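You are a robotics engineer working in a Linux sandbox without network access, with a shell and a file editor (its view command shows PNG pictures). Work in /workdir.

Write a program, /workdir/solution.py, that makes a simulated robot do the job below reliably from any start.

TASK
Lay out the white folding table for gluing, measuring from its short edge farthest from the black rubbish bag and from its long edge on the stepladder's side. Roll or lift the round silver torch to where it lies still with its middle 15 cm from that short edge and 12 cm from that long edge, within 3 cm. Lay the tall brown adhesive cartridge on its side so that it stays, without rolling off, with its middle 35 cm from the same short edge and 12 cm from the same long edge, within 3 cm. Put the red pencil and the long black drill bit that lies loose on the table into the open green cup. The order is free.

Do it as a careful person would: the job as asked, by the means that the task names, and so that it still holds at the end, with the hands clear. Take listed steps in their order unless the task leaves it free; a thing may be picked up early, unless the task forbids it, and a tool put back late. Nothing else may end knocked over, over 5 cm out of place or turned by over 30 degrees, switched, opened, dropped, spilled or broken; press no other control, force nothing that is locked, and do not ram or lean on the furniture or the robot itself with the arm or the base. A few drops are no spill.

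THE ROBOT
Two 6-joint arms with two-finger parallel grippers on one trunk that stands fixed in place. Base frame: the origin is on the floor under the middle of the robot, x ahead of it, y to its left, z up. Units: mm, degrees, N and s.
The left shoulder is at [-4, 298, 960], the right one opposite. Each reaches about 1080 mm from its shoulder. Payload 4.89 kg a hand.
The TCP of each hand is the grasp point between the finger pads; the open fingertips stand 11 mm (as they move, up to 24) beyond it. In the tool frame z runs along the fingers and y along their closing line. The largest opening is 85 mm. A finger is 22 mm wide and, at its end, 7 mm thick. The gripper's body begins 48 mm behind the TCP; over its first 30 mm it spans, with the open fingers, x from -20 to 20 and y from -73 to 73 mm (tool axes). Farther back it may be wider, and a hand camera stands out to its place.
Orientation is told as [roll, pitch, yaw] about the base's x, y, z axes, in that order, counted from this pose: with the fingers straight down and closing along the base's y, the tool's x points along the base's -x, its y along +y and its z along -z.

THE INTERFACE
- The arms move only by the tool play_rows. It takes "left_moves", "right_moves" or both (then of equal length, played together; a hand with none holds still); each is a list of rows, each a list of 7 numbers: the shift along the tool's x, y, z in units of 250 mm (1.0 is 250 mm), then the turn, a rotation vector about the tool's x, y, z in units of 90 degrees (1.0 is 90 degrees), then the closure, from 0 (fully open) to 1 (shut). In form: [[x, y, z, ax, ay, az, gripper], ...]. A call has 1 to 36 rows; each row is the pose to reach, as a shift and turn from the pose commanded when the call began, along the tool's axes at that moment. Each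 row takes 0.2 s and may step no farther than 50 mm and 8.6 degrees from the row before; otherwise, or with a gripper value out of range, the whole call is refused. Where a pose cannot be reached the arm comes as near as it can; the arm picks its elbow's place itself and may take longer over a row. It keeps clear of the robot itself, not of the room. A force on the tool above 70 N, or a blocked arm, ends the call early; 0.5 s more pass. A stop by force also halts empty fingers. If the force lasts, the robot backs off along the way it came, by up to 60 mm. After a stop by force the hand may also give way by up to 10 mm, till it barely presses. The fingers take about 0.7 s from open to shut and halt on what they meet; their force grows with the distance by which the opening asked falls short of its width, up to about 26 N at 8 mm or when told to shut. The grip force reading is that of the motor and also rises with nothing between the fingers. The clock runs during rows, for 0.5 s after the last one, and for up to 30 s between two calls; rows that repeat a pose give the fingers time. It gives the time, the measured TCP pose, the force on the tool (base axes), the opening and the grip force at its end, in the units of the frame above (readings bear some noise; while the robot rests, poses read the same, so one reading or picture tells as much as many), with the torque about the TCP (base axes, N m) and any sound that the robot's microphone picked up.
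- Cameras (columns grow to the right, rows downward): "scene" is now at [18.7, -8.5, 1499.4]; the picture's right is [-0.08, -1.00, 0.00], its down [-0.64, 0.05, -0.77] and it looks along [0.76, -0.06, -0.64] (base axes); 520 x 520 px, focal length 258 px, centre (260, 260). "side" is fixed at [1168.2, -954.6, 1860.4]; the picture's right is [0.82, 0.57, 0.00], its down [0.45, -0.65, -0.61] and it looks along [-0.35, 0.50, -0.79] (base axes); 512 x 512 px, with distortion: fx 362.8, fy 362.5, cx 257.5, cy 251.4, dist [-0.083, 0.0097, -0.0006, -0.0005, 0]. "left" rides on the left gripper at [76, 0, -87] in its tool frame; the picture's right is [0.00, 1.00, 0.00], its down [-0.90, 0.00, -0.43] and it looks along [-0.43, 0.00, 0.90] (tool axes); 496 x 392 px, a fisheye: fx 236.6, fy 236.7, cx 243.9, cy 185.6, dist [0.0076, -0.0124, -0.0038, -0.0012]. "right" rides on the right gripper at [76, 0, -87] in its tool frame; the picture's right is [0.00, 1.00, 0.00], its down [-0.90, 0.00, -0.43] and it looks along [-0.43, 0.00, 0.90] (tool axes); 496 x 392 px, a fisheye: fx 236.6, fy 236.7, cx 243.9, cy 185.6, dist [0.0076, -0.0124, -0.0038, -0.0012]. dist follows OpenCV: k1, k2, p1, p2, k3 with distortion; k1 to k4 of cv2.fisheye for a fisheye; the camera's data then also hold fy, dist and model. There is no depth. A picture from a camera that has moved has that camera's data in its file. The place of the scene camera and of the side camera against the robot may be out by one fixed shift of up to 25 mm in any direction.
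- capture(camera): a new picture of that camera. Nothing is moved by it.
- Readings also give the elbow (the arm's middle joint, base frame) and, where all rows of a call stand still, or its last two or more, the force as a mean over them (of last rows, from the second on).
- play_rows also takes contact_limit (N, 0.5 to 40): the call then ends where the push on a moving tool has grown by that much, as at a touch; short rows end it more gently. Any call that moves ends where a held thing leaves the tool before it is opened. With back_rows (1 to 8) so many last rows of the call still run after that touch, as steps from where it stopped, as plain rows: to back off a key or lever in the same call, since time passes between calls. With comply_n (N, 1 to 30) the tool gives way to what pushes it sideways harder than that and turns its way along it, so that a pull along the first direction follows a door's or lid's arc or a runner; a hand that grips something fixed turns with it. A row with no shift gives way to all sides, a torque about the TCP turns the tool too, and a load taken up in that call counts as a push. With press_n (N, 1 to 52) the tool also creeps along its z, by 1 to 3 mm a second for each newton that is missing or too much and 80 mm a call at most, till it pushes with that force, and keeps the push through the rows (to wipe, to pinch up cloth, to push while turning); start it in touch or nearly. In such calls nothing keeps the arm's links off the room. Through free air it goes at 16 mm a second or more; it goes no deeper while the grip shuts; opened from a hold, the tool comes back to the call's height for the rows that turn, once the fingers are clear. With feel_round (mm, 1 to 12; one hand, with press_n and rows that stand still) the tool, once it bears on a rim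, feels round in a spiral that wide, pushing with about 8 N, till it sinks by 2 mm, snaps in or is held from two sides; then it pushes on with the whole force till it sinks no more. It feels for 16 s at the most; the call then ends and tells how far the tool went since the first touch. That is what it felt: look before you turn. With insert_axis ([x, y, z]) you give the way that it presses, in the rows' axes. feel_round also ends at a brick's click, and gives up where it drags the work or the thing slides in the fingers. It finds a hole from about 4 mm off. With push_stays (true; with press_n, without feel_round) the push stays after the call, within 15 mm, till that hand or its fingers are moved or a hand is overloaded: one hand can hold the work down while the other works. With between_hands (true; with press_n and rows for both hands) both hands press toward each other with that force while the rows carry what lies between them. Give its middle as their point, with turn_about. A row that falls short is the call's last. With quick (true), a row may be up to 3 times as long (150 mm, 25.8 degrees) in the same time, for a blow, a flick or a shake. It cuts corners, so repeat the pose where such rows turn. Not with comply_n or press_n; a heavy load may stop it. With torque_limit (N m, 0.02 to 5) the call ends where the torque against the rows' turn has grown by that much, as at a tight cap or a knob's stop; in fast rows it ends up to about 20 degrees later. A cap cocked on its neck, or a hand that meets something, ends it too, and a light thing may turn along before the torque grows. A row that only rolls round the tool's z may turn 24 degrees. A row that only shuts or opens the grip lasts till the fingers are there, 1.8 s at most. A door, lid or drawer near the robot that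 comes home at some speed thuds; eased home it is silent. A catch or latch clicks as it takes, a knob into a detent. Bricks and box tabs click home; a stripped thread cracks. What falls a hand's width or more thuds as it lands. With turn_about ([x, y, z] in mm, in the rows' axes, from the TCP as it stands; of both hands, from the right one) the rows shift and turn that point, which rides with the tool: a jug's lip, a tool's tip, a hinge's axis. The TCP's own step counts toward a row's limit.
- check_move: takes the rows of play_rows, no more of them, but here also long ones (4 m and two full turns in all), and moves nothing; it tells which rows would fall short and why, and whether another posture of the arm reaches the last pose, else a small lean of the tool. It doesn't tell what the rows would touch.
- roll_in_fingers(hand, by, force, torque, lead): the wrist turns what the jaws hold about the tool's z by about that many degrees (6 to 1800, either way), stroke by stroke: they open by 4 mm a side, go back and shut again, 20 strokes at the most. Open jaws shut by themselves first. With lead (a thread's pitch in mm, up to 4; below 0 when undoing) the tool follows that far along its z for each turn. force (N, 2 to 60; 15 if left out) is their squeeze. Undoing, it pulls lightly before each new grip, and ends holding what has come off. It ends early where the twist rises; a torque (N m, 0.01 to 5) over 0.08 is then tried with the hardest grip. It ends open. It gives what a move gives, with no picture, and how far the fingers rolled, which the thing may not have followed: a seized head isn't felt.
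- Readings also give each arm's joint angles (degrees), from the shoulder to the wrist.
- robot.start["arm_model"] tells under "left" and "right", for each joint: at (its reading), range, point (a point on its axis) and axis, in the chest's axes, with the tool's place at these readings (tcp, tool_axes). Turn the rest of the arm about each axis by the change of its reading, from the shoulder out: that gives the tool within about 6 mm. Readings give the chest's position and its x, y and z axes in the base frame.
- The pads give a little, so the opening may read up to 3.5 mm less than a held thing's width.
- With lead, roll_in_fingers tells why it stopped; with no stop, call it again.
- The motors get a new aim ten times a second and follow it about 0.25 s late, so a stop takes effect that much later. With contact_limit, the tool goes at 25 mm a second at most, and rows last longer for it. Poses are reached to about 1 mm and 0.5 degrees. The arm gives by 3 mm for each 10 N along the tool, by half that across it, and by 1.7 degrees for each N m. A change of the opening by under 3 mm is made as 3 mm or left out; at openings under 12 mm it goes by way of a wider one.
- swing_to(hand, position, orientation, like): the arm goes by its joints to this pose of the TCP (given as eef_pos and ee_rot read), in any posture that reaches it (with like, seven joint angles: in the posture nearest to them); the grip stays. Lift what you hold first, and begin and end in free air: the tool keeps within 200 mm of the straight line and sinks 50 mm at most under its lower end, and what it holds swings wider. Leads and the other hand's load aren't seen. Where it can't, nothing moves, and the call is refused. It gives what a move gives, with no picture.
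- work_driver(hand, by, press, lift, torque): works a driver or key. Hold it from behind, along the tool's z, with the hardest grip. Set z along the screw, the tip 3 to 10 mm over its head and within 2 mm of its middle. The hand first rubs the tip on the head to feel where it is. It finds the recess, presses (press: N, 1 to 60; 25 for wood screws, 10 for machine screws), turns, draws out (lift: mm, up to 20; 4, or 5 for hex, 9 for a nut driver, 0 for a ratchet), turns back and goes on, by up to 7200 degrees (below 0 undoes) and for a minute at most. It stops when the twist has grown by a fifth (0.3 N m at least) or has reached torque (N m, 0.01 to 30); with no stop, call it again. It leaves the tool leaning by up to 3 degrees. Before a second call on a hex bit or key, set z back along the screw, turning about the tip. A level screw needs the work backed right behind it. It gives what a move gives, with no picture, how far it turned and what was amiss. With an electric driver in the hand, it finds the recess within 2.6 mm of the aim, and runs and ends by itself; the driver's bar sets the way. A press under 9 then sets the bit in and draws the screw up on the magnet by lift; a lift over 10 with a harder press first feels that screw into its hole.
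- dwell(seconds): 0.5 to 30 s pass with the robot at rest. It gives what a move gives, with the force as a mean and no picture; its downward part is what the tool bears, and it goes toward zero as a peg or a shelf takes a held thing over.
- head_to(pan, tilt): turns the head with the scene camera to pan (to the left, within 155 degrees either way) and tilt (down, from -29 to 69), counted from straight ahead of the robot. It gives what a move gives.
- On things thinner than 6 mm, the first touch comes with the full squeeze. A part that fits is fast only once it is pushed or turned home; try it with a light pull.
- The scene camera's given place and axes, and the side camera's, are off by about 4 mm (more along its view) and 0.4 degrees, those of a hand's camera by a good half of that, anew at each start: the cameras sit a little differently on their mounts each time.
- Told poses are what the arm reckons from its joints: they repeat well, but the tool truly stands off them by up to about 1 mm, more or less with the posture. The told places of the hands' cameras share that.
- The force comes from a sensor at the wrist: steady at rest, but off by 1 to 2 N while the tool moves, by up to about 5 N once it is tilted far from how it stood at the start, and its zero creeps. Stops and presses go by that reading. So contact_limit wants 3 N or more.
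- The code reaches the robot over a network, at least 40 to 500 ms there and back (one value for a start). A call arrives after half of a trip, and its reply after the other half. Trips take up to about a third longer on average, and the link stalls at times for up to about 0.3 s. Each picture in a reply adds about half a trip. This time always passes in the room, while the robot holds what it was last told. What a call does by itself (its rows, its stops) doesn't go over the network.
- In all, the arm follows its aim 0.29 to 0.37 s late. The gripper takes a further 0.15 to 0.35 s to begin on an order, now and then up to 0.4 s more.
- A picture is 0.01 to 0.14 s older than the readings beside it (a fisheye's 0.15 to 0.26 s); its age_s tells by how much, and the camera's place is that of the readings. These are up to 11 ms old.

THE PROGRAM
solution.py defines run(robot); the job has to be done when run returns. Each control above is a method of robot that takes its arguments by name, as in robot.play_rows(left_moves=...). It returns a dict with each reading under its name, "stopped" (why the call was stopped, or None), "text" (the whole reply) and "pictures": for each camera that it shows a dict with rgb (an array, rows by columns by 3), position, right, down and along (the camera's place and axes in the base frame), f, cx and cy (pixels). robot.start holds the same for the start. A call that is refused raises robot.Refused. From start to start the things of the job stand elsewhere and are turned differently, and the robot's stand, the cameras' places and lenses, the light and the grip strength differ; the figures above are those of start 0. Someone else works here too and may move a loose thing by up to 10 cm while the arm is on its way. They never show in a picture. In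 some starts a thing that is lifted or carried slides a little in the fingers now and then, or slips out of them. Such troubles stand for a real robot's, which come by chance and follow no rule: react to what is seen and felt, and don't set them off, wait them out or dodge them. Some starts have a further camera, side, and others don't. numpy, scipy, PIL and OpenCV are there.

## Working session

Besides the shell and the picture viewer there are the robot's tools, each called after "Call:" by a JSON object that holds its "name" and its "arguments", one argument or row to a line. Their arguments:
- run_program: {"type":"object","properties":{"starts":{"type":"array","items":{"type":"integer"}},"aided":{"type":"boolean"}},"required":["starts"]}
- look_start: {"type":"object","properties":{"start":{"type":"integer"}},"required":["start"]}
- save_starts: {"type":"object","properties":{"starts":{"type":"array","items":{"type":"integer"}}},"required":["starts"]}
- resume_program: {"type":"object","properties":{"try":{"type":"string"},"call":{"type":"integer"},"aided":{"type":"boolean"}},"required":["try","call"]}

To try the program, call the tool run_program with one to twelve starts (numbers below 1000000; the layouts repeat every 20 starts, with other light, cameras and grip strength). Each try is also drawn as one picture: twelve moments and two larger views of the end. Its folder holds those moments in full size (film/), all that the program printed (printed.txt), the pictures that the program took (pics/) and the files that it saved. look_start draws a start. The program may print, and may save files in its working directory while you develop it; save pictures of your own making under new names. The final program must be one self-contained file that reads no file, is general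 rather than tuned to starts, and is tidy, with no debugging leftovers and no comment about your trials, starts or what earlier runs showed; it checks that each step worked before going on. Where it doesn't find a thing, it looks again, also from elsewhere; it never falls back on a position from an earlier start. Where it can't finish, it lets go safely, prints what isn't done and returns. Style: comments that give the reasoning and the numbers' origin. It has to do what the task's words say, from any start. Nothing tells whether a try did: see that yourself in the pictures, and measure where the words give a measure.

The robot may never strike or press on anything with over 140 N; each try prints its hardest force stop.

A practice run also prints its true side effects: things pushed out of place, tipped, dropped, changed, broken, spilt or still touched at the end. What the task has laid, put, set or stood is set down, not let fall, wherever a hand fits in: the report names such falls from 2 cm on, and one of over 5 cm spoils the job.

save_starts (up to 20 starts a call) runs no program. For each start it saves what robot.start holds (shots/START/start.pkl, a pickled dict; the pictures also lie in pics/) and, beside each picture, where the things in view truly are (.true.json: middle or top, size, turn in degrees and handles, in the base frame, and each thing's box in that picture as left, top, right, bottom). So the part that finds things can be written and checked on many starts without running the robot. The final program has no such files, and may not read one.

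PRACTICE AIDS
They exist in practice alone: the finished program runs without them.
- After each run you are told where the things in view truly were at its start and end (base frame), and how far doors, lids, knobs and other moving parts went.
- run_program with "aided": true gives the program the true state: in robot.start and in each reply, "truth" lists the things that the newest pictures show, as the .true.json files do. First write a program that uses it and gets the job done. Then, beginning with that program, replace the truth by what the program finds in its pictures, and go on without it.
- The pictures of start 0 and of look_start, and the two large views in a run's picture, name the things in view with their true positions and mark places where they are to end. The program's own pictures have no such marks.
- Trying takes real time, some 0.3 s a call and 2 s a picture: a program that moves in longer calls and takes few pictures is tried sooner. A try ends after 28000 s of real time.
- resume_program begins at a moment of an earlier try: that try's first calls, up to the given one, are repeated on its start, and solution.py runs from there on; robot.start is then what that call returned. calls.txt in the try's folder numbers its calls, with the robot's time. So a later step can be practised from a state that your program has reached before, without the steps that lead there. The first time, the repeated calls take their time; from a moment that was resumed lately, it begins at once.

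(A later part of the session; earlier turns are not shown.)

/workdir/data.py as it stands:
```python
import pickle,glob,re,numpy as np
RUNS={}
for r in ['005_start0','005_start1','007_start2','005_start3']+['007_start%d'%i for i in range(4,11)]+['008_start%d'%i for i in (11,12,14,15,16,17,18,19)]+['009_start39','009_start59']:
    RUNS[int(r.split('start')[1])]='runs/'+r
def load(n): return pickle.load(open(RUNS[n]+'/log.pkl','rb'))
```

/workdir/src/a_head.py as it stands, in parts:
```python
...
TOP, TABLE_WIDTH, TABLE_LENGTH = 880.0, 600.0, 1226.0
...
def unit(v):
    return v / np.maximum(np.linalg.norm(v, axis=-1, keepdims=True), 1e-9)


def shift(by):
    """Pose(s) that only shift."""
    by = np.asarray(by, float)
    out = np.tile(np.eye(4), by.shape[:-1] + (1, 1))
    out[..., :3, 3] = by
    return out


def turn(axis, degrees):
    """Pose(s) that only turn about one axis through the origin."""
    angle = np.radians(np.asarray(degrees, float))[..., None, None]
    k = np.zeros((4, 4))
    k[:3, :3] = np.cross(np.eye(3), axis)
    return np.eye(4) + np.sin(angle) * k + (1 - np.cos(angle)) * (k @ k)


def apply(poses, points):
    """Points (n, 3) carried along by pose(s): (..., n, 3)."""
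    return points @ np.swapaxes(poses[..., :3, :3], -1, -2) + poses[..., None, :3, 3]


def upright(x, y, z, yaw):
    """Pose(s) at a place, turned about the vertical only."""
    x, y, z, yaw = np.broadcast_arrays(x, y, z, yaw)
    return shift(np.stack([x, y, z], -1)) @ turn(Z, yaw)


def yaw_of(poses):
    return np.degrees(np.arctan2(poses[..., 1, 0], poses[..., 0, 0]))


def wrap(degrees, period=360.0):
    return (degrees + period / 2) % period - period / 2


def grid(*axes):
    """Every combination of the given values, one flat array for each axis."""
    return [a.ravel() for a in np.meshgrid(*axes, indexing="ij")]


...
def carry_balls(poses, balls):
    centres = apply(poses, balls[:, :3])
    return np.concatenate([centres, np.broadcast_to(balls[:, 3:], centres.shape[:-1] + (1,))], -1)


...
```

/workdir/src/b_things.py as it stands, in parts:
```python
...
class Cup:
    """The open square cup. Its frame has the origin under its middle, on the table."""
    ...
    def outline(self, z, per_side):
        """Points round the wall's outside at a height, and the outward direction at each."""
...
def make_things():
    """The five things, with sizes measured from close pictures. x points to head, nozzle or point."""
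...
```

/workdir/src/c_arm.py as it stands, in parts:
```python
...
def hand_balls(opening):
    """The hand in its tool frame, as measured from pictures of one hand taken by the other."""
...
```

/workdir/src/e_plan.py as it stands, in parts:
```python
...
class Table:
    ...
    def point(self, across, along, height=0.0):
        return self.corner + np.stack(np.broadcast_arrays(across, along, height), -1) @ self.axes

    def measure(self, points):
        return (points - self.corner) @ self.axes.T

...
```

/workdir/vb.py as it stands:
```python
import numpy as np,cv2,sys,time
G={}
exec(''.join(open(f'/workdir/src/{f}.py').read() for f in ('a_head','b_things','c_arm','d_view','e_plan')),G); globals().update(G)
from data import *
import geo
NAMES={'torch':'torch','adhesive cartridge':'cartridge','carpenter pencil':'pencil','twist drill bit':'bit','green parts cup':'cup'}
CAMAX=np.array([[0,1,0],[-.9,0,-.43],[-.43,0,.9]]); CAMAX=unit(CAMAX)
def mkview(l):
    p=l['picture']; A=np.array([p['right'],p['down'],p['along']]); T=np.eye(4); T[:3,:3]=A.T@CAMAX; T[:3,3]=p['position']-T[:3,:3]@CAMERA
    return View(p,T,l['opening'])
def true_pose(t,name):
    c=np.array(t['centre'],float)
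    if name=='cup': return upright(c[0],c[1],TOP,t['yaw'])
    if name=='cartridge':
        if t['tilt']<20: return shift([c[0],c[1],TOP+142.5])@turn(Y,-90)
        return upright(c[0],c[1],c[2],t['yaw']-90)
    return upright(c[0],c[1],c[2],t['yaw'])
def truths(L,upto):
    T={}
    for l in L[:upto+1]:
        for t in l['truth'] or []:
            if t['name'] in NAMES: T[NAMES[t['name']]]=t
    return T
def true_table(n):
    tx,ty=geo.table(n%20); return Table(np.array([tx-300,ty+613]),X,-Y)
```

View /workdir/v/a.png

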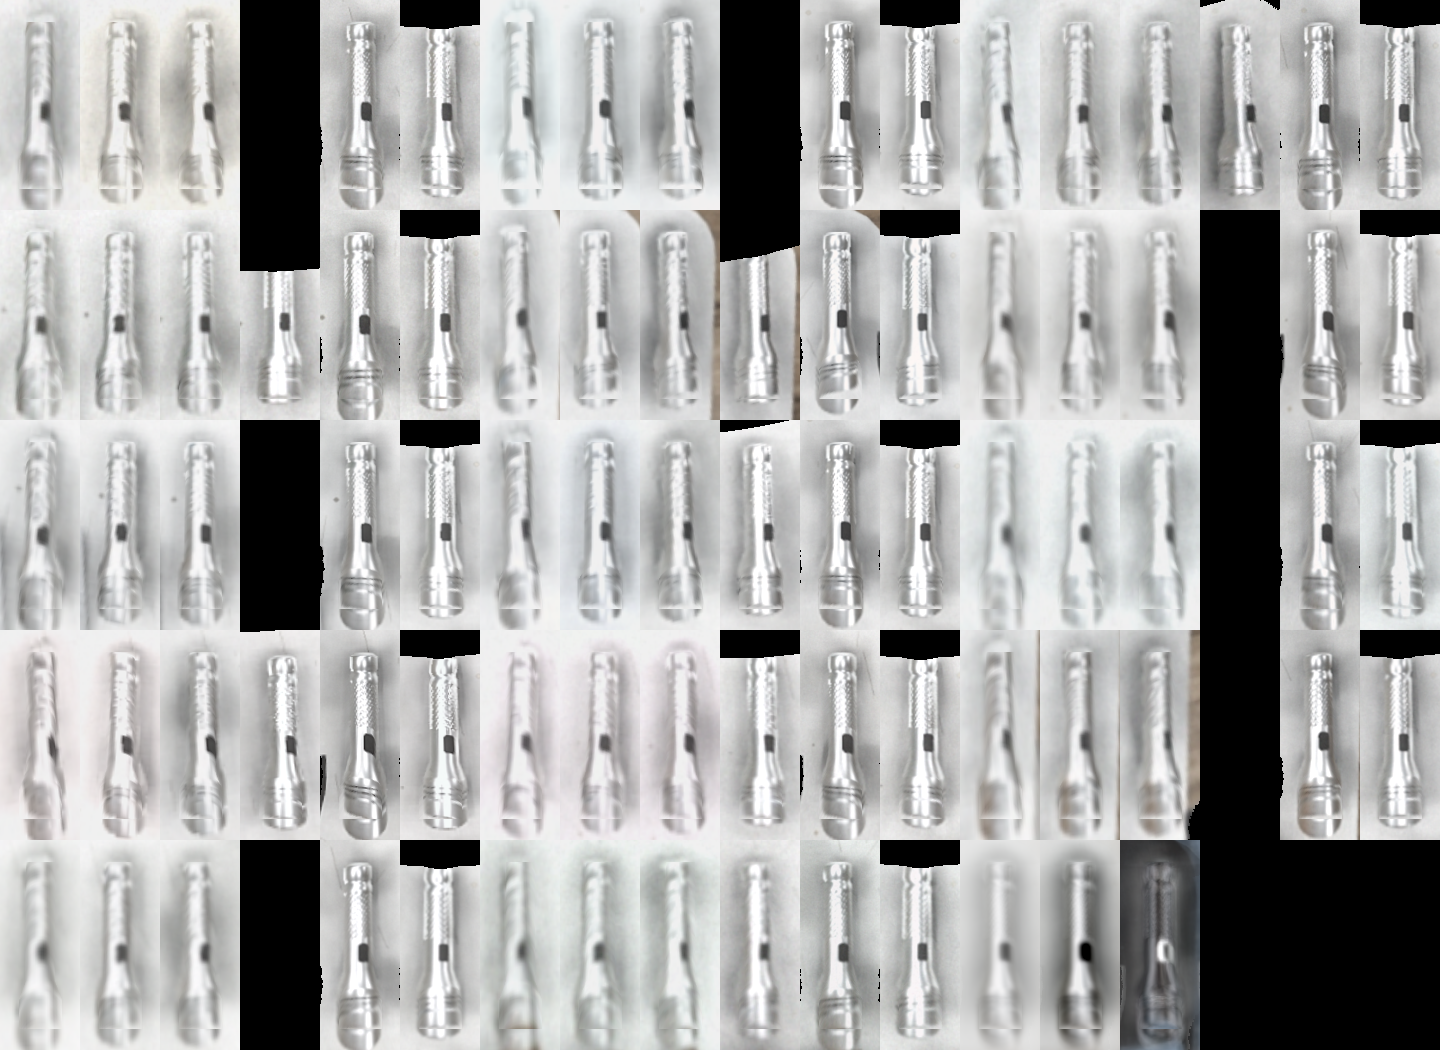

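```bash
cd /workdir; cat > src/d_view.py <<'E'
# ---------------------------------------------------------------------------------- pictures

CAMERA = np.array([76.0, 0.0, -87.0])   # a hand camera's place in its tool frame


def ramp(value, low, high):
    return np.clip((value - low) / (high - low), 0, 1)


def cues_of(rgb):
    """How much each pixel looks like each material, from 0 to 1. In `rgb` the table's white is 1.

    The limits lie between measured values. Red less green, over the brightest channel: 0.5 for
    the pencil, 0.2 for wood and card. Green less blue: 0.44 for the cartridge's brown bands, 0.25
    for wood and card, 0.6 for lime print. Green less either: 0.15 for the cup.
    """
    top = rgb.max(-1) + 0.02
    red, green, blue = np.moveaxis(rgb, -1, 0) / top
    grey = ramp(np.abs(red - green) + np.abs(green - blue), 0.22, 0.1)
    return {"red": ramp(red - green - np.abs(green - blue), 0.1, 0.4),
            "brown": ramp(green - blue, 0.26, 0.38) * ramp(red - green, 0.08, 0.16),
            "green": ramp(green - np.maximum(red, blue), 0.03, 0.1) * ramp(green - blue, 0.45, 0.35),
            "wood": ramp(np.minimum(red - green, green - blue), 0.02, 0.1),
            "black": ramp(top, 0.8, 0.4) * grey,
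            "white": ramp(top, 0.6, 0.75) * grey,
            "gleam": 0.5 + (ramp(top, 0.65, 1.0) - 0.5) * ramp(top, 0.4, 0.55) * grey}


class View:
    """One picture of a hand camera."""

    def __init__(self, picture, tool, opening):
        self.lens = picture
        self.eye = np.array(picture["position"])
        self.axes = np.array([picture["right"], picture["down"], picture["along"]])
        rgb = picture["rgb"].astype(np.float32)
        # Nothing is seen outside the lens's circle, below the edge of the palm or behind the fingers.
        seen = np.zeros(rgb.shape[:2], np.uint8)
        cv2.circle(seen, (round(picture["cx"]), round(picture["cy"])), round(picture["f"]), 1, -1)
        seen[round(picture["cy"] + picture["f"] / 2):] = 0
        balls = hand_balls(opening)
        balls = carry_balls(tool, balls[balls[:, 2] > -75])
        sizes = picture["f"] * (balls[:, 3] * 1.3 + 1) / np.linalg.norm(balls[:, :3] - self.eye, axis=1)
        for centre, size in zip(self.project(balls[:, :3]), sizes):
            cv2.circle(seen, tuple(np.round(centre).astype(int).tolist()), round(size), 0, -1)
        # The table is the whitest thing in view, which gives the light's strength and cast.
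        palest = rgb.min(-1) * seen
        rgb = cv2.GaussianBlur(rgb, None, 0.6) / rgb[palest >= np.percentile(palest[seen > 0], 88)].mean(0)
        self.rgb = np.where(seen[..., None], rgb, np.nan)
        self.cues = {name: 2 * cue - 1 for name, cue in cues_of(self.rgb).items()}

    def project(self, points):
        """Pixels (column, row) of points, by OpenCV's fisheye model."""
        lens, local = self.lens, ((points - self.eye) @ self.axes.T).astype(np.float32)
        off = np.hypot(local[..., 0], local[..., 1]) + 1e-6
        angle = np.minimum(np.arctan2(off, local[..., 2]), 1.3)
        scale = angle * np.polyval(np.float32([*lens["dist"][::-1], 1]), angle ** 2) / off
        return (local[..., :2] * scale[..., None] * np.float32((lens["f"], lens["fy"]))
                + np.float32((lens["cx"], lens["cy"])))

    def sample(self, image, points):
        """An image's values where points (m, n, 3) appear, NaN where they are out of sight."""
        return cv2.remap(image, self.project(points), None, cv2.INTER_LINEAR, borderValue=(np.nan,) * 4)


# ---------------------------------------------------------------------------------- finding things
# A thing's "marks" are groups of points, each with a cue that should show there (a positive weight)
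# or should not (a negative one). The thing is where its marks agree best with the pictures.

def both(values):
    return np.r_[values, np.negative(values)]


def on_rod(poses, eye, along, across, radius=0.0):
    """Points along rods and across them as the eye sees them, on the near face if a radius is given."""
    along, across = (a[:, None] for a in grid(along, across))
    centre, axis = poses[:, None, :3, 3], poses[:, None, :3, 0]
    side = unit(np.cross(axis, eye - centre))
    rise = np.sqrt(np.maximum(radius ** 2 - across ** 2, 0))
    return centre + along * axis + across * side + rise * np.cross(side, axis)


def pencil_marks(poses, eye):
    rod, body, end = partial(on_rod, poses, eye), np.linspace(-66, 66, 14), np.array([1.5, 3, 5, 8])
    return [("red", 3, rod(body, (-4.5, -2, 2, 4.5))), ("red", -3, rod(body, both((9.5, 12)))),
            ("red", 1, rod(both(72.5 - end), (-3, 3))), ("red", -1, rod(both(72.5 + end), (-3, 3))),
            ("wood", 0.3, rod(75 + end, (-1, 1))), ("wood", -0.3, rod(-75 - end, (-1, 1)))]


def bit_marks(poses, eye):
    rod, body, end = partial(on_rod, poses, eye), np.linspace(-55, 55, 14), np.array([1.5, 3, 5, 8])
    return [("black", 3, rod(body, (-2.5, 0, 2.5))), ("black", -3, rod(body, both((6, 8.5)))),
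            ("black", 1.5, rod(both(60 - end), (-1, 1))), ("black", -1.5, rod(both(60 + end), (-2, 2)))]


def cartridge_marks(poses, eye):
    """A wide brown band toward the nozzle, a narrow one at the base, and white between them."""
    rod, wide, across = partial(on_rod, poses, eye, radius=24), np.linspace(5.5, 62.5, 9), both((6, 15, 20, 22.5))
    return [("brown", 3, rod(wide, across)), ("brown", -2, rod(wide, both((25.5, 28, 32)))),
            ("brown", 1.5, rod((-139, -134, -129, -124), across)), ("brown", -0.5, rod((-138, -126), both((26, 30)))),
            ("brown", -1, rod((-118, -2, 1.5, 66.5, 70), across)), ("white", 1, rod(np.linspace(-110, -10, 6), (-12, 0, 12)))]


def torch_marks(poses, eye):
    """Its barrel gleams along the middle between shaded flanks, and the black switch lies on top."""
    rod, body = partial(on_rod, poses, eye), np.r_[np.linspace(-80, -4, 12), 25, 32]
    switch = apply(poses, np.stack(grid((5, 10, 15), (-3, 0, 3), (15,)), -1))
    return [("gleam", 3, rod(body, both((2, 6)), 14.5)), ("gleam", -2.5, rod(body, both((14, 17)))),
            ("gleam", -0.5, rod((58, 68, 78), both((15, 21)), 22)), ("black", 1, switch),
            ("black", -1, rod((-12, -6, 25, 31), (-6, 0, 6), 14.5))]


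def cup_marks(poses, eye):
    """Its outline is the rim where a wall faces away from the eye, and the foot where one faces it."""
    (rim, outward), (foot, _) = Cup().outline(Cup.height, 7), Cup().outline(0, 7)
    rim, foot, outward = apply(poses, rim), apply(poses, foot), outward @ np.swapaxes(poses[:, :3, :3], 1, 2)
    lean = (Cup.rim - Cup.foot) / Cup.height
    edge = np.where(np.sum((outward - lean * Z) * (eye - rim), -1, keepdims=True) > 0, foot, rim)
    inside, outside = (np.concatenate([edge + outward * sign * by for by in (1.5, 3.5, 7)], 1) for sign in (-1, 1))
    return [("green", 1, inside), ("green", -1, outside)]


def table_marks(poses, eye):
    """White inside and not outside, along the front edge and the short edges' front halves, short of the round corners."""
    length, width, by = TABLE_LENGTH / 2, TABLE_WIDTH / 2, np.array([1.5, 4, 8, 14])

    def edges(sign):
        front = np.stack(grid(-width - sign * by, np.linspace(70 - length, length - 70, 24), (0,)), -1)
        sides = np.stack(grid(np.linspace(70 - width, 50, 12), both(length + sign * by), (0,)), -1)
        return apply(poses, np.r_[front, sides])
    return [("white", 1, edges(-1)), ("white", -1, edges(1))]


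def agreement(marks, poses, views):
    """For each pose: how well its marks agree with the views, and in how many views' worth they are in sight."""
    total, sight = 0, 0
    for view in views:
        groups = marks(poses, view.eye)
        weights = sum(abs(weight) for _, weight, _ in groups)
        for cue, weight, points in groups:
            values = view.sample(view.cues[cue], points)
            total = total + np.nan_to_num(values).mean(-1) * weight / weights
            sight = sight + np.isfinite(values).mean(-1) * abs(weight) / weights
    return total, sight


def refine(marks, pose, views):
    """Shifts and turns a pose on the table, in ever smaller steps, while the agreement grows."""
    dx, dy, turned = grid(*[(0, -1, 1)] * 3)
    reach = np.linalg.norm(marks(pose[None], pose[:3, 3] + 1e4 * (Z + X / 9))[0][2][0, :, :2] - pose[:2, 3], axis=-1).max()
    for step in (4, 2, 1, 0.5):
        for _ in range(10):
            heading = upright(*pose[:3, 3], yaw_of(pose))
            poses = heading @ upright(dx * step, dy * step, 0, np.degrees(turned * step / reach)) @ np.linalg.inv(heading) @ pose
            best = np.argmax(agreement(marks, poses, views)[0])
            pose = poses[best]
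            if best == 0:
                break
    return pose


def candidates(marks, attitudes, height, ground, views, count):
    """The most promising poses anywhere over `ground`, a square grid of points, from a top view.

    The cues are laid onto the plane at `height`, where the thing's parts at that height appear in
    their true place from every view; then its marks are slid over them in each of the `attitudes`.
    """
    cell, plane, maps = ground[1, 0, 0] - ground[0, 0, 0], ground + Z * height, {}
    scores = np.zeros((len(attitudes), *ground.shape[:2]), np.float32)
    for score, attitude in zip(scores, attitudes):
        for cue, weight, points in marks(attitude[None], 1e4 * (Z + X / 9)):
            near = points[0, np.abs(points[0, :, 2] - TOP - height) < 32, :2]
            if not len(near):
                continue
            if cue not in maps:
                values = np.array([view.sample(view.cues[cue], plane) for view in views])
                maps[cue] = (np.nansum(values, 0) / np.maximum(np.isfinite(values).sum(0), 1)).astype(np.float32)
            cells = np.round(near / cell).astype(int)
            half = np.abs(cells).max(0)
            kernel = np.zeros(2 * half + 1, np.float32)
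            np.add.at(kernel, tuple((cells + half).T), weight / points.shape[1])
            score += cv2.filter2D(maps[cue], -1, kernel, borderType=cv2.BORDER_CONSTANT)
    best = scores.max(0)
    peaks = np.argwhere(best == ndimage.maximum_filter(best, round(40 / cell)))
    peaks = peaks[np.argsort(-best[tuple(peaks.T)])[:count]]
    return np.array([shift(ground[i, j] - Z * TOP) @ attitudes[np.argmax(scores[:, i, j])] for i, j in peaks])


def floor_grid(low, high, cell):
    x, y = np.meshgrid(np.arange(low[0], high[0], cell), np.arange(low[1], high[1], cell), indexing="ij")
    return np.stack([x, y, np.full(x.shape, TOP)], -1)
E
cat > vt1.py <<'E'
from vb import *
np.set_printoptions(precision=1,suppress=True)
things=make_things()
LOOK={'pencil':(pencil_marks,upright(0,0,TOP+3.5,np.arange(0,360,5)),5),'bit':(bit_marks,upright(0,0,TOP+4,np.arange(0,180,4)),4),'torch':(torch_marks,upright(0,0,TOP+19,np.arange(0,360,6)),28),
 'cup':(cup_marks,upright(0,0,TOP,np.arange(0,90,8)),110),'cartridge':(cartridge_marks,(shift(Z*(TOP+142.5))@turn(Y,-90))[None],176)}
def err(name,p,T):
    d=(p[:3,3]-T[:3,3]); a=wrap(yaw_of(p)-yaw_of(T),{'cup':90,'bit':180}.get(name,360)) if not(name=='cartridge' and T[2,0]>.9) else 0
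    return np.r_[d[:2],a]
if __name__=='__main__':
  for n in map(int,sys.argv[1:]):
    L=load(n); idx=[i for i,l in enumerate(L) if l['tag'].startswith('row')]; T=truths(L,idx[-1]); tb=true_table(n)
    t=time.time(); V=[mkview(L[i]) for i in idx]; R=[mkview(L[i]) for i in (0,1)]
    c=candidates(table_marks,upright(0,0,TOP,np.arange(-20,21,2)),0,floor_grid((300,-1200),(1500,1200),8),R,1)[0]
    p=refine(table_marks,c,R); p2=refine(table_marks,p,V); a,s=agreement(table_marks,p2[None],V)
    print(n,'table',p[:2,3]-tb.point(300,613)[:2],'%.2f'%yaw_of(p),p2[:2,3]-tb.point(300,613)[:2],'%.2f'%yaw_of(p2),'q %.2f'%(a/s)[0],'%.1fs'%(time.time()-t))
    g=floor_grid(tb.point(-40,1266),tb.point(640,-40),3)
    for name,(m,att,h) in LOOK.items():
        t=time.time(); cs=candidates(m,att,h,g,V,3); t1=time.time()-t; ps=np.array([refine(m,c,V) for c in cs]); a,s=agreement(m,ps,V); q=a/s; o=np.argsort(-q)
        Tp=true_pose(T[name],name)
        print('   ',name.ljust(9),'err',err(name,ps[o[0]],Tp),'q',' '.join('%.2f'%x for x in q[o]),'rank',o[0],'2nd at',tb.measure(ps[o[1],:3,3])[:2].round(),'%.1f %.1fs'%(t1,time.time()-t))
E
python vt1.py 0 1 2 3 4 14
```

```text
0 table [-20.    7.5] -1.27 [-5.1  0.2] -1.32 q 0.69 1.1s
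    pencil    err [ -1.1   0.5 179.3] q 0.73 0.19 0.18 rank 0 2nd at [-23. 524.] 2.3 2.9s
    bit       err [-2.  -0.5 -0.1] q 0.70 0.26 0.06 rank 0 2nd at [137. 931.] 0.9 1.4s
    torch     err [  15.4    4.5 -179.6] q 0.49 0.29 0.27 rank 0 2nd at [  4. 743.] 1.4 2.0s
    cup       err [-1.7  0.8 -0.8] q 0.57 0.02 0.02 rank 0 2nd at [270. 804.] 0.2 1.2s
    cartridge err [ 0. -1.  0.] q 0.43 -0.22 -0.23 rank 0 2nd at [627. 292.] 0.1 0.9s
1 table [-21.    7.5] -0.96 [-5.7 -1.2] -1.01 q 0.64 1.1s
    pencil    err [-1.9  0.5  0. ] q 0.85 0.24 0.21 rank 0 2nd at [  9. 323.] 2.5 3.2s
    bit       err [-0.9  0.   0. ] q 0.68 0.25 0.00 rank 0 2nd at [138. 931.] 0.9 1.3s
    torch     err [  12.5    4.  -180. ] q 0.57 0.33 0.29 rank 0 2nd at [  4. 782.] 1.2 1.7s
    cup       err [-2.4 -0.1  0.5] q 0.58 0.02 0.01 rank 0 2nd at [236. 801.] 0.2 1.0s
    cartridge err [-2.  0.  0.] q 0.41 0.41 -0.23 rank 0 2nd at [281. 528.] 0.1 1.0s
2 table [-13.   -3.1] -1.17 [-3.5 -2.8] -1.25 q 0.74 1.1s
    pencil    err [ 0.7 -3.2 -0.4] q 0.78 0.33 0.20 rank 0 2nd at [ 74. 554.] 2.2 2.8s
    bit       err [ 1.  -3.4  0. ] q 0.70 0.27 0.20 rank 0 2nd at [139. 935.] 0.8 1.4s
    torch     err [  17.6    2.9 -178.2] q 0.51 0.27 0.23 rank 0 2nd at [218.  84.] 1.3 1.9s
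    cup       err [-0.  -1.1  0.5] q 0.67 0.67 0.54 rank 0 2nd at [ 52. 461.] 0.3 3.2s
    cartridge err [ 3. -2.  0.] q 0.45 -0.25 -0.26 rank 0 2nd at [644. 242.] 0.1 1.1s
3 table [-13.5   1.9] -1.21 [-4.   0.2] -1.12 q 0.76 1.0s
    pencil    err [-0.5 -2.2 -0.4] q 0.84 0.25 0.22 rank 0 2nd at [ 39. 601.] 2.4 3.0s
    bit       err [ 0.3 -2.6  0.6] q 0.71 0.27 0.05 rank 0 2nd at [138. 934.] 0.9 1.3s
    torch     err [  16.1    4.5 -178.6] q 0.47 0.27 0.19 rank 0 2nd at [  7. 669.] 1.3 1.8s
    cup       err [ 0.  -1.   0.4] q 0.68 0.07 0.02 rank 0 2nd at [495. 646.] 0.3 1.2s
    cartridge err [ 1.5 -0.5  0. ] q 0.38 -0.22 -0.24 rank 0 2nd at [620. 166.] 0.1 0.9s
4 table [-15.  10.] -1.12 [-4.5  7.3] -1.25 q 0.54 1.0s
    pencil    err [ 0.  -1.1  0.1] q 0.80 0.80 0.19 rank 0 2nd at [ 97. 597.] 2.1 2.7s
    bit       err [-0.8 -0.4 -0.1] q 0.67 0.39 0.25 rank 0 2nd at [ 28. 798.] 0.8 1.3s
    torch     err [  15.9   -2.4 -179.3] q 0.53 0.33 0.33 rank 0 2nd at [  5. 729.] 1.2 1.7s
    cup       err [-1.5 -1.5  0.3] q 0.62 0.62 0.02 rank 0 2nd at [ 58. 371.] 0.2 1.8s
    cartridge err [-0.5 -1.   0. ] q 0.39 -0.24 -0.24 rank 0 2nd at [664. 128.] 0.1 1.2s
14 table [-16.4   0.5] -1.39 [-6.6 -5.8] -1.34 q 0.67 1.0s
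    pencil    err [  -1.6   -3.5 -179.6] q 0.72 0.20 0.20 rank 0 2nd at [ 17. 490.] 2.2 2.7s
    bit       err [-3.4 -1.   0. ] q 0.42 0.28 0.25 rank 0 2nd at [  68. 1035.] 0.8 1.2s
    torch     err [ -14.6   -4.5 -176.9] q 0.30 0.28 0.26 rank 0 2nd at [257. 132.] 1.2 1.7s
    cup       err [-1.9 -4.2  0.2] q 0.60 0.60 0.02 rank 0 2nd at [123. 445.] 0.2 1.7s
    cartridge err [-1.5 -3.   0. ] q 0.30 -0.25 -0.25 rank 0 2nd at [644. 241.] 0.1 0.9s
```

```bash
cd /workdir; python - <<'E'
from vb import *
ims=[]
for n in (0,14):
    L=load(n); idx=[i for i,l in enumerate(L) if l['tag'].startswith('row')]; tb=true_table(n); V=[mkview(L[i]) for i in idx]
    u,v=np.meshgrid(np.arange(-40,420,1.),np.arange(-40,1266,1.),indexing='ij'); P=tb.point(u,v)
    S=np.array([w.sample(w.rgb,P) for w in V]); W=np.array([np.exp(-np.linalg.norm((P-w.eye)[...,:2],axis=-1)/25) for w in V])[...,None]*np.isfinite(S)
    im=np.clip(np.nansum(S*W,0)/(W.sum(0)+1e-30)*235,0,255).astype(np.uint8)[...,::-1].copy()
    cv2.rectangle(im,(40,40),(40+1226,640),(0,0,255),1); ims.append(im[::-1])
cv2.imwrite('v/a.png',np.vstack(ims))
E
```

```text
(no output)
```

View /workdir/v/a.png

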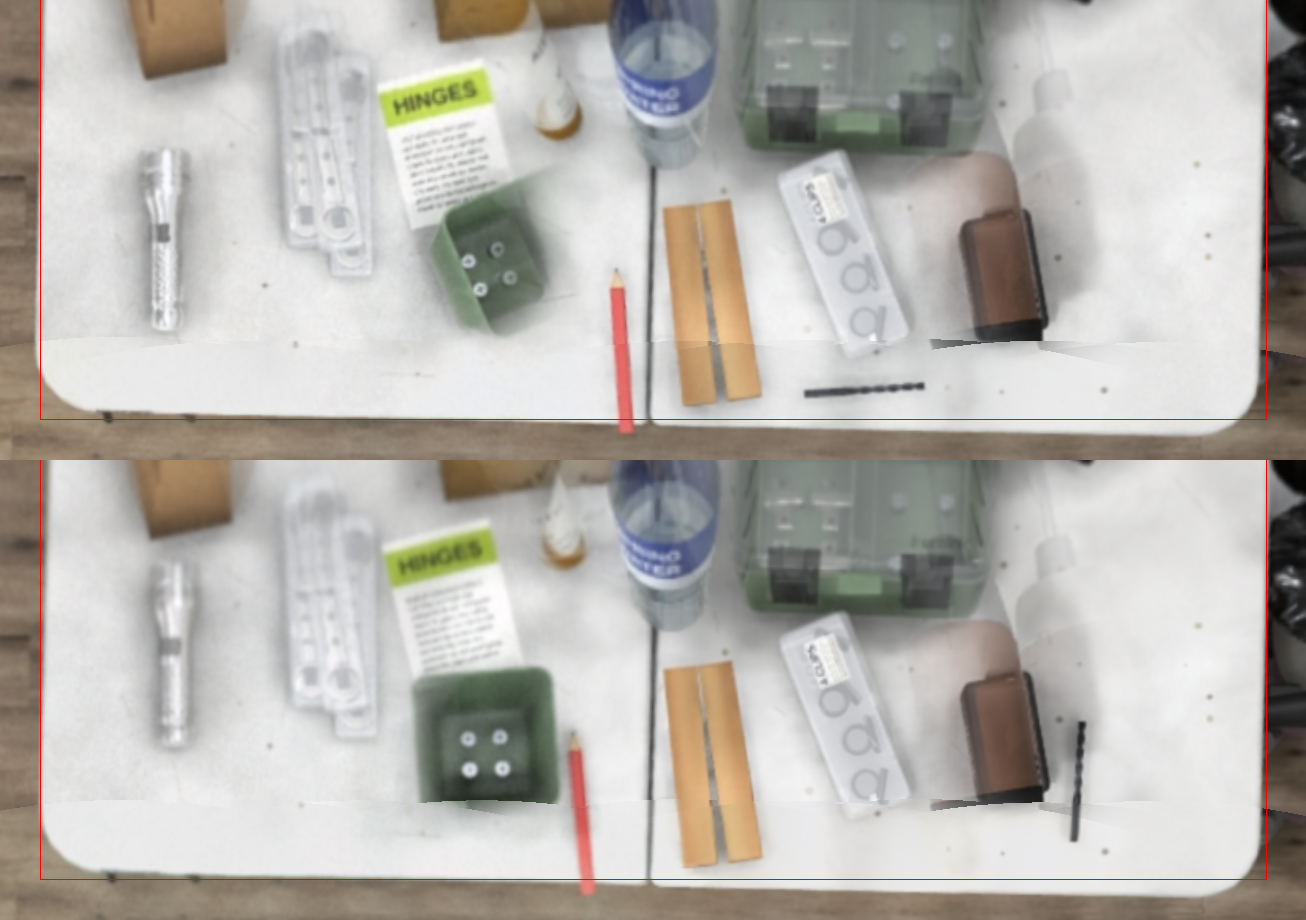

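```bash
cd /workdir; python - <<'E'
from vb import *
np.set_printoptions(precision=1,suppress=True,linewidth=200)
A={'far':[],'near':[]};C={'far':[],'near':[]}; E=[]
for n in list(RUNS)[:19]:
    L=load(n); tb=true_table(n); c=tb.point(300,613); P0=upright(c[0],c[1],TOP,-1.2); e={}
    for i,l in enumerate(L):
        if l['camera']=='scene': continue
        v=mkview(l); T={NAMES[t['name']]:t for t in l['truth'] if t['name'] in NAMES}
        if l['tag'].startswith(('row','insp')):
            d=np.arange(-25,25,.5)
            for nm,base,dr in (('front',[[-300,y,0] for y in (-500,-400,-300,250,400,500)],-X),('left',[[x,610,0] for x in (-200,-150,-100)],Y),('right',[[x,-610,0] for x in (-200,-150,-100)],-Y)):
                for b in base:
                    pts=apply(P0,np.array(b)+d[:,None]*dr)
                    if np.linalg.norm((pts[0]-v.eye)[:2])>220: continue
                    g=v.sample(v.rgb,pts[None])[0][:,2]
                    if np.isfinite(g).all() and g[:10].mean()>.8 and g[-10:].mean()<.6:
                        m=(g[:10].mean()+g[-10:].mean())/2; out=((v.eye-pts[50])@dr)>0
                        e.setdefault((nm,'out' if out else 'in'),[]).append(d[np.argmax(g<m)])
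        if 'torch' in T and (l['tag'] in('glance torch','inspect torch') or i in (3,4,5)):
            P=true_pose(T['torch'],'torch'); P[2,3]=TOP+19
            s=np.arange(-100,101,5.); t=np.arange(-30,31,3.)
            pts=np.concatenate([on_rod(P[None],v.eye,[x],t,float(np.interp(x,[-84,35,55,84],[14.5,14.5,22,22])*(abs(x)<84))) for x in s])
            A['far' if i<10 else 'near'].append(v.sample(v.cues['gleam'],pts))
        if 'cartridge' in T and (l['tag'] in('glance cartridge','inspect cartridge') or l['tag'][:3]=='row'):
            P=true_pose(T['cartridge'],'cartridge'); s=np.r_[np.arange(-147,-114,3.),np.arange(-6,13,3),30,np.arange(56,75,3)]; t=np.arange(-30,31,3.)
            pts=np.concatenate([on_rod(P[None],v.eye,[x],t,24.) for x in s]); C['far' if l['tag'][:3]=='row' else 'near'].append(v.sample(v.cues['brown'],pts)); cs=s
    E.append(e)
for k in sorted({k for e in E for k in e}): x=[np.mean(e[k]) for e in E if k in e]; print(k,'%.1f +- %.1f'%(np.mean(x),np.std(x)),len(x))
a=np.hstack([np.nanmean(A['far'],0),np.nanmean(A['near'],0)])
for s,r in zip(np.arange(-100,101,5),a): print('%4d'%s,''.join('%3d'%round(x*9) for x in r[:21]),' |',''.join('%3d'%round(x*9) for x in r[21:]))
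a=np.hstack([np.nanmean(C['far'],0),np.nanmean(C['near'],0)])
for s,r in zip(cs,a): print('%4d'%s,''.join('%3d'%round(x*9) for x in r[:21]),' |',''.join('%3d'%round(x*9) for x in r[21:]))
E
```

```text
('front', 'in') -2.5 +- 1.0 4
('front', 'out') 4.0 +- 1.4 19
('left', 'in') -0.1 +- 2.5 19
('right', 'in') 0.5 +- 1.8 19
-100   6  6  6  6  6  6  5  5  5  5  5  5  5  5  5  5  6  6  6  7  7  |   6  6  6  6  6  6  6  6  5  4  3  3  3  2  2  2  3  3  3  3  4
 -95   6  6  5  5  5  5  4  4  3  2  2  2  2  2  3  3  4  5  5  6  6  |   4  5  5  5  5  5  4  4  3  2  2  1  1  1  2  2  2  3  3  3  3
 -90   5  5  5  4  4  3  2  2  1  0  0  0  0  0  0  1  2  3  4  5  5  |   3  3  3  2  2  2  1  1  0 -1 -1 -2 -1 -1  0  0  1  2  2  3  3
 -85   5  5  4  3  2  2  2  2  2  2  2  2  1  1  0  0  0  1  2  3  4  |   2  1  0 -1 -1 -2 -3 -3 -4 -5 -5 -4 -3 -2 -2 -1  0  1  1  2  2
 -80   5  4  3  2  2  2  1 -1 -1  3  7  8  6  2  0  0  0  0  1  2  3  |   3  1  0 -1 -3 -3 -3  1  3  2  5  7  3 -2 -1 -2 -1  0  0  2  2
 -75   4  3  2  1  1  0 -2 -5 -3  2  6  6  4  0 -2 -2 -1 -1  0  1  2  |   3  1  0 -2 -4 -4 -1  1  0  1  6  9  6 -1 -1  0 -1  0  1  2  2
 -70   4  3  2  1  0 -1 -3 -4 -1  2  3  1 -1 -3 -3 -3 -2 -2 -1  0  1  |   2  0 -2 -4 -7 -6 -4 -3 -4 -1  5  6  4  0 -2  0 -2 -2 -1  0  1
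 -65   4  2  1  0  0 -1 -1 -1  1  4  6  6  3 -2 -4 -3 -3 -2 -2 -1  1  |   1 -1 -3 -5 -8 -7 -4 -4 -4  0  5  7  4 -2 -2 -2 -4 -3 -2  0  1
 -60   3  2  1  0  0  0  0 -1  1  4  7  8  5  0 -3 -4 -3 -3 -2 -1  0  |   0 -1 -4 -6 -8 -6 -2  3  4  4  7  7  1 -3 -3 -3 -4 -3 -2  0  1
 -55   3  2  1  0 -1 -1 -4 -5 -3  2  6  7  5  0 -3 -4 -3 -3 -2 -1  0  |   1 -1 -3 -6 -8 -6 -3 -1 -1  1  6  8  5 -1 -3 -2 -3 -3 -1  0  0
 -50   3  2  1  0 -1 -2 -4 -5 -3  3  7  8  5  1 -3 -4 -3 -3 -2 -1  0  |   1 -1 -3 -5 -8 -7 -4 -2 -2  1  6  8  5 -1 -3 -2 -3 -3 -1  0  1
 -45   3  2  1  0 -1 -2 -4 -5 -2  3  7  8  6  1 -3 -4 -3 -3 -2 -1  0  |   1 -1 -2 -5 -7 -7 -4 -2 -2  1  7  9  5 -1 -2 -2 -3 -3 -1  0  1
 -40   3  2  0  0 -1 -2 -4 -5 -2  3  7  8  6  1 -3 -4 -4 -3 -2 -2  0  |   1 -1 -2 -4 -7 -7 -5 -2 -1  2  7  9  6 -1 -3 -2 -3 -3 -1  0  1
 -35   3  2  0  0 -1 -2 -4 -5 -2  3  7  8  5  1 -3 -4 -4 -3 -3 -2  0  |   1  0 -2 -4 -7 -7 -5 -3  0  3  7  9  6 -1 -3 -2 -3 -2 -1  0  1
 -30   3  2  0 -1 -1 -2 -4 -5 -2  3  7  8  5  0 -3 -4 -4 -3 -3 -2 -1  |   1  0 -2 -4 -7 -7 -5 -4 -1  4  8  9  5  0 -3 -2 -2 -2  0  1  2
 -25   2  1  0 -1 -1 -2 -4 -5 -2  4  7  7  5  0 -3 -4 -4 -3 -3 -2 -1  |   1  0 -2 -4 -7 -7 -6 -4 -2  3  8  9  5  0 -3 -2 -2 -1  1  2  3
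 -20   2  1  0 -1 -2 -3 -5 -5 -2  4  7  7  4  0 -4 -5 -4 -4 -3 -2 -1  |   1  0 -1 -3 -7 -7 -6 -5 -3  3  8  9  5  0 -3 -2 -2 -1  1  2  3
 -15   2  1  0 -1 -2 -3 -5 -5 -2  4  7  7  4  0 -4 -5 -4 -4 -3 -2 -1  |   1  0 -1 -3 -7 -8 -7 -5 -2  3  8  9  6 -1 -3 -2 -2 -1  1  2  3
 -10   2  1  0 -1 -2 -3 -5 -4  0  5  7  7  4  0 -4 -5 -4 -4 -3 -2 -1  |   1  0 -1 -4 -7 -8 -7 -5  0  4  8  8  5 -1 -3 -2 -2 -1  1  2  3
  -5   2  1  0 -1 -2 -3 -4 -4  0  4  6  7  5  0 -4 -5 -4 -4 -3 -3 -1  |   0 -1 -2 -4 -7 -7 -5 -2  1  3  7  8  5 -2 -5 -4 -3 -2  0  2  3
   0   2  1  0 -1 -2 -3 -5 -5 -3  0  3  5  4  0 -4 -5 -4 -4 -3 -3 -1  |   0 -1 -2 -4 -7 -7 -5 -3 -1 -1  1  6  4 -2 -6 -4 -4 -2  0  1  3
   5   2  1  0 -1 -2 -4 -4 -3 -2  1  2  5  4  0 -4 -5 -4 -4 -3 -3 -2  |   0 -1 -2 -5 -7 -7 -4 -2  0 -1  1  6  4 -3 -6 -5 -4 -2  0  1  2
  10   2  1  0 -1 -2 -3 -4 -3 -2  1  3  5  4  0 -4 -5 -4 -4 -4 -3 -2  |  -1 -2 -4 -6 -7 -7 -4 -2  0 -1  1  6  4 -3 -6 -5 -4 -2  0  1  2
  15   2  1 -1 -2 -3 -4 -5 -5 -3  1  5  6  4  0 -4 -5 -5 -4 -4 -3 -2  |  -3 -3 -5 -6 -7 -7 -4 -3 -3 -1  4  8  5 -3 -6 -5 -5 -3 -1  0  2
  20   1  0 -1 -2 -3 -4 -6 -3  2  6  8  8  5  0 -5 -5 -5 -4 -4 -3 -2  |  -3 -4 -5 -7 -8 -7 -6 -3  1  5  8  8  5 -3 -7 -6 -6 -4 -2  0  1
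  25   1  0 -1 -2 -3 -4 -5 -1  4  7  8  8  5  0 -4 -5 -5 -4 -4 -3 -2  |  -4 -5 -5 -7 -8 -7 -5 -2  3  6  8  9  5 -2 -6 -6 -6 -5 -3 -1  1
  30   1  0 -1 -2 -3 -5 -3  2  6  8  8  8  5  1 -4 -5 -5 -4 -4 -3 -2  |  -4 -5 -6 -7 -7 -6 -4  1  5  5  8  9  6 -1 -6 -6 -5 -5 -3 -1  0
  35   1  0 -1 -2 -3 -5  0  4  7  8  8  8  5  1 -3 -5 -5 -4 -3 -3 -2  |  -5 -5 -6 -7 -6 -5 -2  3  4  5  8  9  7  1 -6 -6 -5 -4 -3 -1  0
  40   1  1  0 -2 -3 -2  1  4  6  8  8  8  5  2 -2 -5 -5 -4 -3 -3 -2  |  -5 -6 -6 -6 -5 -3  1  4  3  5  9  9  8  3 -4 -6 -5 -3 -3 -1  0
  45   2  1  0 -2 -3 -5 -2  2  5  8  8  8  6  3 -1 -4 -5 -4 -3 -3 -2  |  -5 -6 -6 -6 -7 -6 -3  0  4  8  8  7  7  6 -1 -6 -6 -4 -2 -1  0
  50   2  1  0 -3 -5 -6 -3  2  5  6  6  4  1 -1 -4 -6 -6 -4 -3 -2 -2  |  -5 -5 -6 -7 -8 -8 -7 -2  3  6  6  3  2  1 -4 -8 -7 -5 -2 -1  0
  55   3  2  0 -3 -5 -5 -2  2  4  5  4  2 -1 -4 -6 -7 -7 -5 -4 -2 -2  |  -4 -5 -6 -7 -8 -8 -6 -1  3  4  3  1  0 -2 -5 -8 -8 -5 -2 -1  0
  60   3  3  1 -2 -4 -4 -1  3  5  6  5  2 -1 -4 -6 -7 -7 -5 -4 -2 -1  |  -3 -4 -6 -6 -7 -8 -5  0  3  5  4  2  1 -1 -5 -8 -7 -5 -2  0  1
  65   4  3  1 -1 -3 -3  0  4  6  6  5  2 -1 -4 -6 -6 -6 -5 -3 -1  0  |  -1 -2 -4 -5 -4 -4 -2  3  5  7  7  4  2 -1 -6 -8 -6 -4 -1  1  1
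  70   5  4  3  0 -3 -2  1  5  6  5  4  1 -1 -4 -5 -6 -5 -3 -2  0  1  |   2  0 -2 -2 -6 -7 -3  2  4  5  4  2  1 -1 -5 -8 -6 -3  0  2  3
  75   6  5  3  0 -1  0  3  5  5  4  2  0 -2 -4 -5 -5 -4 -2  0  1  2  |   4  3  0 -3 -6 -6 -2  2  4  4  3  0 -1 -2 -5 -8 -6 -2  1  3  4
  80   7  6  4  2  3  4  6  7  6  5  3  2  1  0 -1 -1 -1  0  1  3  3  |   5  4  1 -1 -3 -2  3  5  4  2  1 -1 -2 -1 -2 -3 -2 -1  2  5  5
  85   7  7  5  1 -1 -1  3  5  6  5  4  2 -1 -3 -5 -5 -4 -1  2  4  4  |   6  6  3 -2 -6 -6 -2  2  5  7  6  4  2  0 -4 -7 -6 -1  4  5  6
  90   8  8  6  5  3  3  5  6  6  4  3  0 -2 -3 -4 -3 -1  2  4  5  5  |   6  6  5  2 -1  0  3  5  5  4  3  0 -2 -3 -4 -3 -1  2  5  6  6
  95   8  8  7  7  7  6  6  6  6  4  2  1  0  0  1  2  4  5  6  6  6  |   6  6  6  3  1  3  5  5  4  2  1  0 -1 -1 -1 -1  2  4  6  6  6
 100   8  8  7  8  8  8  7  7  7  6  5  5  5  5  5  6  6  6  6  6  6  |   6  5  5  5  4  4  5  5  3  2  1  0  0  0  1  3  4  5  6  6  6
-147  -9 -9 -9 -9 -9 -9 -9 -9 -9 -9 -9 -9 -9 -9 -9 -9 -9 -9 -9 -9 -9  |  -9 -9 -9 -9 -9 -9 -9 -9 -9 -9 -9 -9 -9 -9 -9 -9 -9 -9 -9 -9 -9
-144  -9 -9 -9 -9 -9 -9 -9 -9 -9 -9 -9 -9 -9 -9 -9 -9 -9 -9 -9 -9 -9  |  -9 -9 -9 -9 -9 -9 -9 -9 -9 -9 -9 -9 -9 -9 -9 -9 -9 -9 -9 -9 -9
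-141  -9 -9 -9 -9 -9 -9 -9 -9 -9 -9 -9 -9 -9 -9 -9 -9 -9 -9 -9 -9 -9  |  -9 -9 -8 -9 -9 -9 -9 -9 -9 -9 -9 -9 -9 -9 -9 -9 -9 -9 -9 -9 -9
-138  -9 -9 -9 -9 -9 -9 -9 -9 -9 -9 -9 -9 -9 -9 -9 -9 -8 -8 -9 -9 -9  |  -9 -9 -8 -9 -9 -9 -9 -9 -9 -9 -9 -9 -9 -9 -9 -9 -9 -8 -8 -9 -9
-135  -9 -9 -9 -8 -8 -8 -8 -8 -8 -8 -7 -8 -7 -7 -8 -8 -8 -8 -9 -9 -9  |  -9 -9 -7 -8 -8 -8 -8 -8 -8 -8 -8 -8 -8 -8 -8 -8 -8 -8 -8 -9 -9
-132  -9 -9 -9 -8 -7 -5 -5 -4 -4 -4 -4 -4 -4 -4 -5 -5 -6 -7 -9 -9 -9  |  -9 -9 -7 -6 -6 -5 -5 -6 -5 -6 -5 -5 -6 -5 -5 -6 -7 -7 -8 -9 -9
-129  -9 -9 -9 -8 -5 -2 -1  0  0  0  0  0  0 -1 -2 -3 -5 -7 -9 -9 -9  |  -9 -9 -7 -4 -1 -1  0  0  0  0  0  0  0  0  0 -1 -2 -6 -8 -9 -9
-126  -9 -9 -9 -8 -4 -1  1  2  3  3  3  3  2  2  1 -1 -4 -8 -9 -9 -9  |  -9 -9 -7 -3  0  1  2  2  2  3  3  2  2  2  2  1  0 -5 -8 -9 -9
-123  -9 -9 -9 -9 -6 -2  1  2  3  3  3  3  2  1  0 -2 -6 -8 -9 -9 -9  |  -9 -9 -8 -3  1  3  3  4  4  4  3  3  3  2  2  1  0 -5 -9 -9 -9
-120  -9 -9 -9 -9 -8 -5 -2 -1 -1 -1 -1 -2 -2 -3 -4 -5 -7 -9 -9 -9 -9  |  -9 -9 -9 -4  1  3  3  4  4  4  4  3  3  2  1  1  0 -6 -9 -9 -9
-117  -9 -9 -9 -9 -9 -7 -6 -5 -5 -5 -6 -6 -6 -6 -7 -8 -8 -9 -9 -9 -9  |  -9 -9 -9 -7 -1  1  2  2  2  2  2  2  2  1  0  0 -2 -7 -9 -9 -9
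  -6  -8 -8 -8 -9 -9 -9 -9 -9 -9 -9 -9 -9 -9 -9 -9 -9 -9 -9 -7 -9 -9  |  -9 -9 -8 -7 -6 -6 -6 -6 -6 -6 -6 -6 -6 -6 -5 -5 -5 -7 -8 -9 -9
  -3  -8 -8 -7 -9 -9 -9 -9 -9 -9 -9 -9 -9 -9 -9 -9 -9 -9 -8 -6 -8 -8  |  -9 -9 -7 -9 -8 -8 -8 -8 -8 -8 -8 -8 -8 -8 -8 -8 -8 -8 -8 -9 -9
   0  -8 -7 -5 -8 -8 -8 -8 -8 -8 -8 -8 -8 -8 -8 -8 -8 -7 -7 -3 -8 -8  |  -9 -9 -7 -9 -9 -9 -9 -9 -9 -9 -9 -9 -9 -9 -9 -9 -8 -9 -8 -9 -9
   3  -8 -7 -4 -5 -4 -4 -3 -3 -2 -2 -2 -2 -2 -2 -3 -3 -4 -4 -2 -7 -8  |  -9 -9 -6 -6 -5 -5 -5 -6 -6 -6 -6 -6 -6 -6 -6 -6 -6 -7 -7 -9 -9
   6  -8 -7 -3 -2  1  2  3  3  4  4  4  4  4  4  4  3  2  0 -1 -7 -8  |  -9 -9 -5 -1  3  3  4  4  3  3  3  3  2  2  2  2  1 -2 -6 -9 -9
   9  -8 -7 -3  1  4  6  7  7  7  8  8  8  8  8  7  7  5  3 -1 -6 -8  |  -9 -9 -4  0  4  5  5  5  5  5  5  5  5  4  4  3  2 -1 -4 -9 -9
  12  -8 -7 -3  2  6  8  8  9  9  9  9  9  8  8  8  8  7  4 -1 -6 -8  |  -9 -9 -4  0  4  5  5  5  5  5  5  5  5  5  5  4  3 -1 -4 -9 -9
  30  -8 -7 -4 -2  1  3  3  3  3  2  2  2  2  2  2  2  1 -1 -2 -7 -8  |  -9 -9 -5 -4 -2 -1 -1 -1  0 -1  0  0  1  1  1  1  0 -4 -6 -9 -9
  56  -9 -9 -9 -4  2  4  4  5  5  5  4  4  4  4  3  3  1 -4 -9 -9 -9  |  -9 -9 -6 -1  4  5  5  5  5  5  5  5  5  5  5  5  3 -1 -5 -9 -9
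  59  -9 -9 -9 -8 -5 -3 -3 -3 -3 -3 -3 -4 -4 -4 -4 -4 -6 -8 -9 -9 -9  |  -9 -9 -7 -4 -1  1  1  1  1  0  1  1  0  0  0  0 -1 -4 -6 -9 -9
  62  -9 -9 -9 -9 -8 -7 -8 -8 -8 -8 -8 -8 -8 -8 -8 -8 -9 -9 -9 -9 -9  |  -9 -9 -8 -9 -8 -8 -8 -7 -7 -7 -7 -7 -7 -7 -7 -7 -7 -8 -6 -9 -9
  65  -9 -9 -9 -9 -9 -9 -9 -9 -9 -9 -9 -9 -9 -9 -9 -9 -9 -9 -9 -9 -9  |  -9 -9 -9 -9 -9 -9 -9 -9 -9 -9 -9 -9 -9 -9 -9 -9 -9 -9 -8 -9 -9
  68  -9 -9 -9 -9 -9 -9 -9 -9 -9 -9 -9 -9 -9 -9 -9 -9 -9 -9 -9 -9 -9  |  -9 -9 -9 -9 -9 -9 -9 -9 -9 -9 -9 -9 -9 -9 -9 -9 -9 -9 -9 -9 -9
  71  -9 -9 -9 -9 -9 -9 -9 -9 -9 -9 -9 -9 -9 -9 -9 -9 -9 -9 -9 -9 -9  |  -9 -9 -9 -9 -9 -9 -9 -9 -9 -9 -9 -9 -9 -9 -9 -9 -9 -9 -9 -9 -9
  74  -9 -9 -9 -9 -9 -9 -9 -9 -9 -9 -9 -9 -9 -9 -9 -9 -9 -9 -9 -9 -9  |  -9 -9 -9 -9 -9 -9 -9 -9 -9 -9 -9 -9 -9 -9 -9 -9 -9 -9 -9 -9 -9
```

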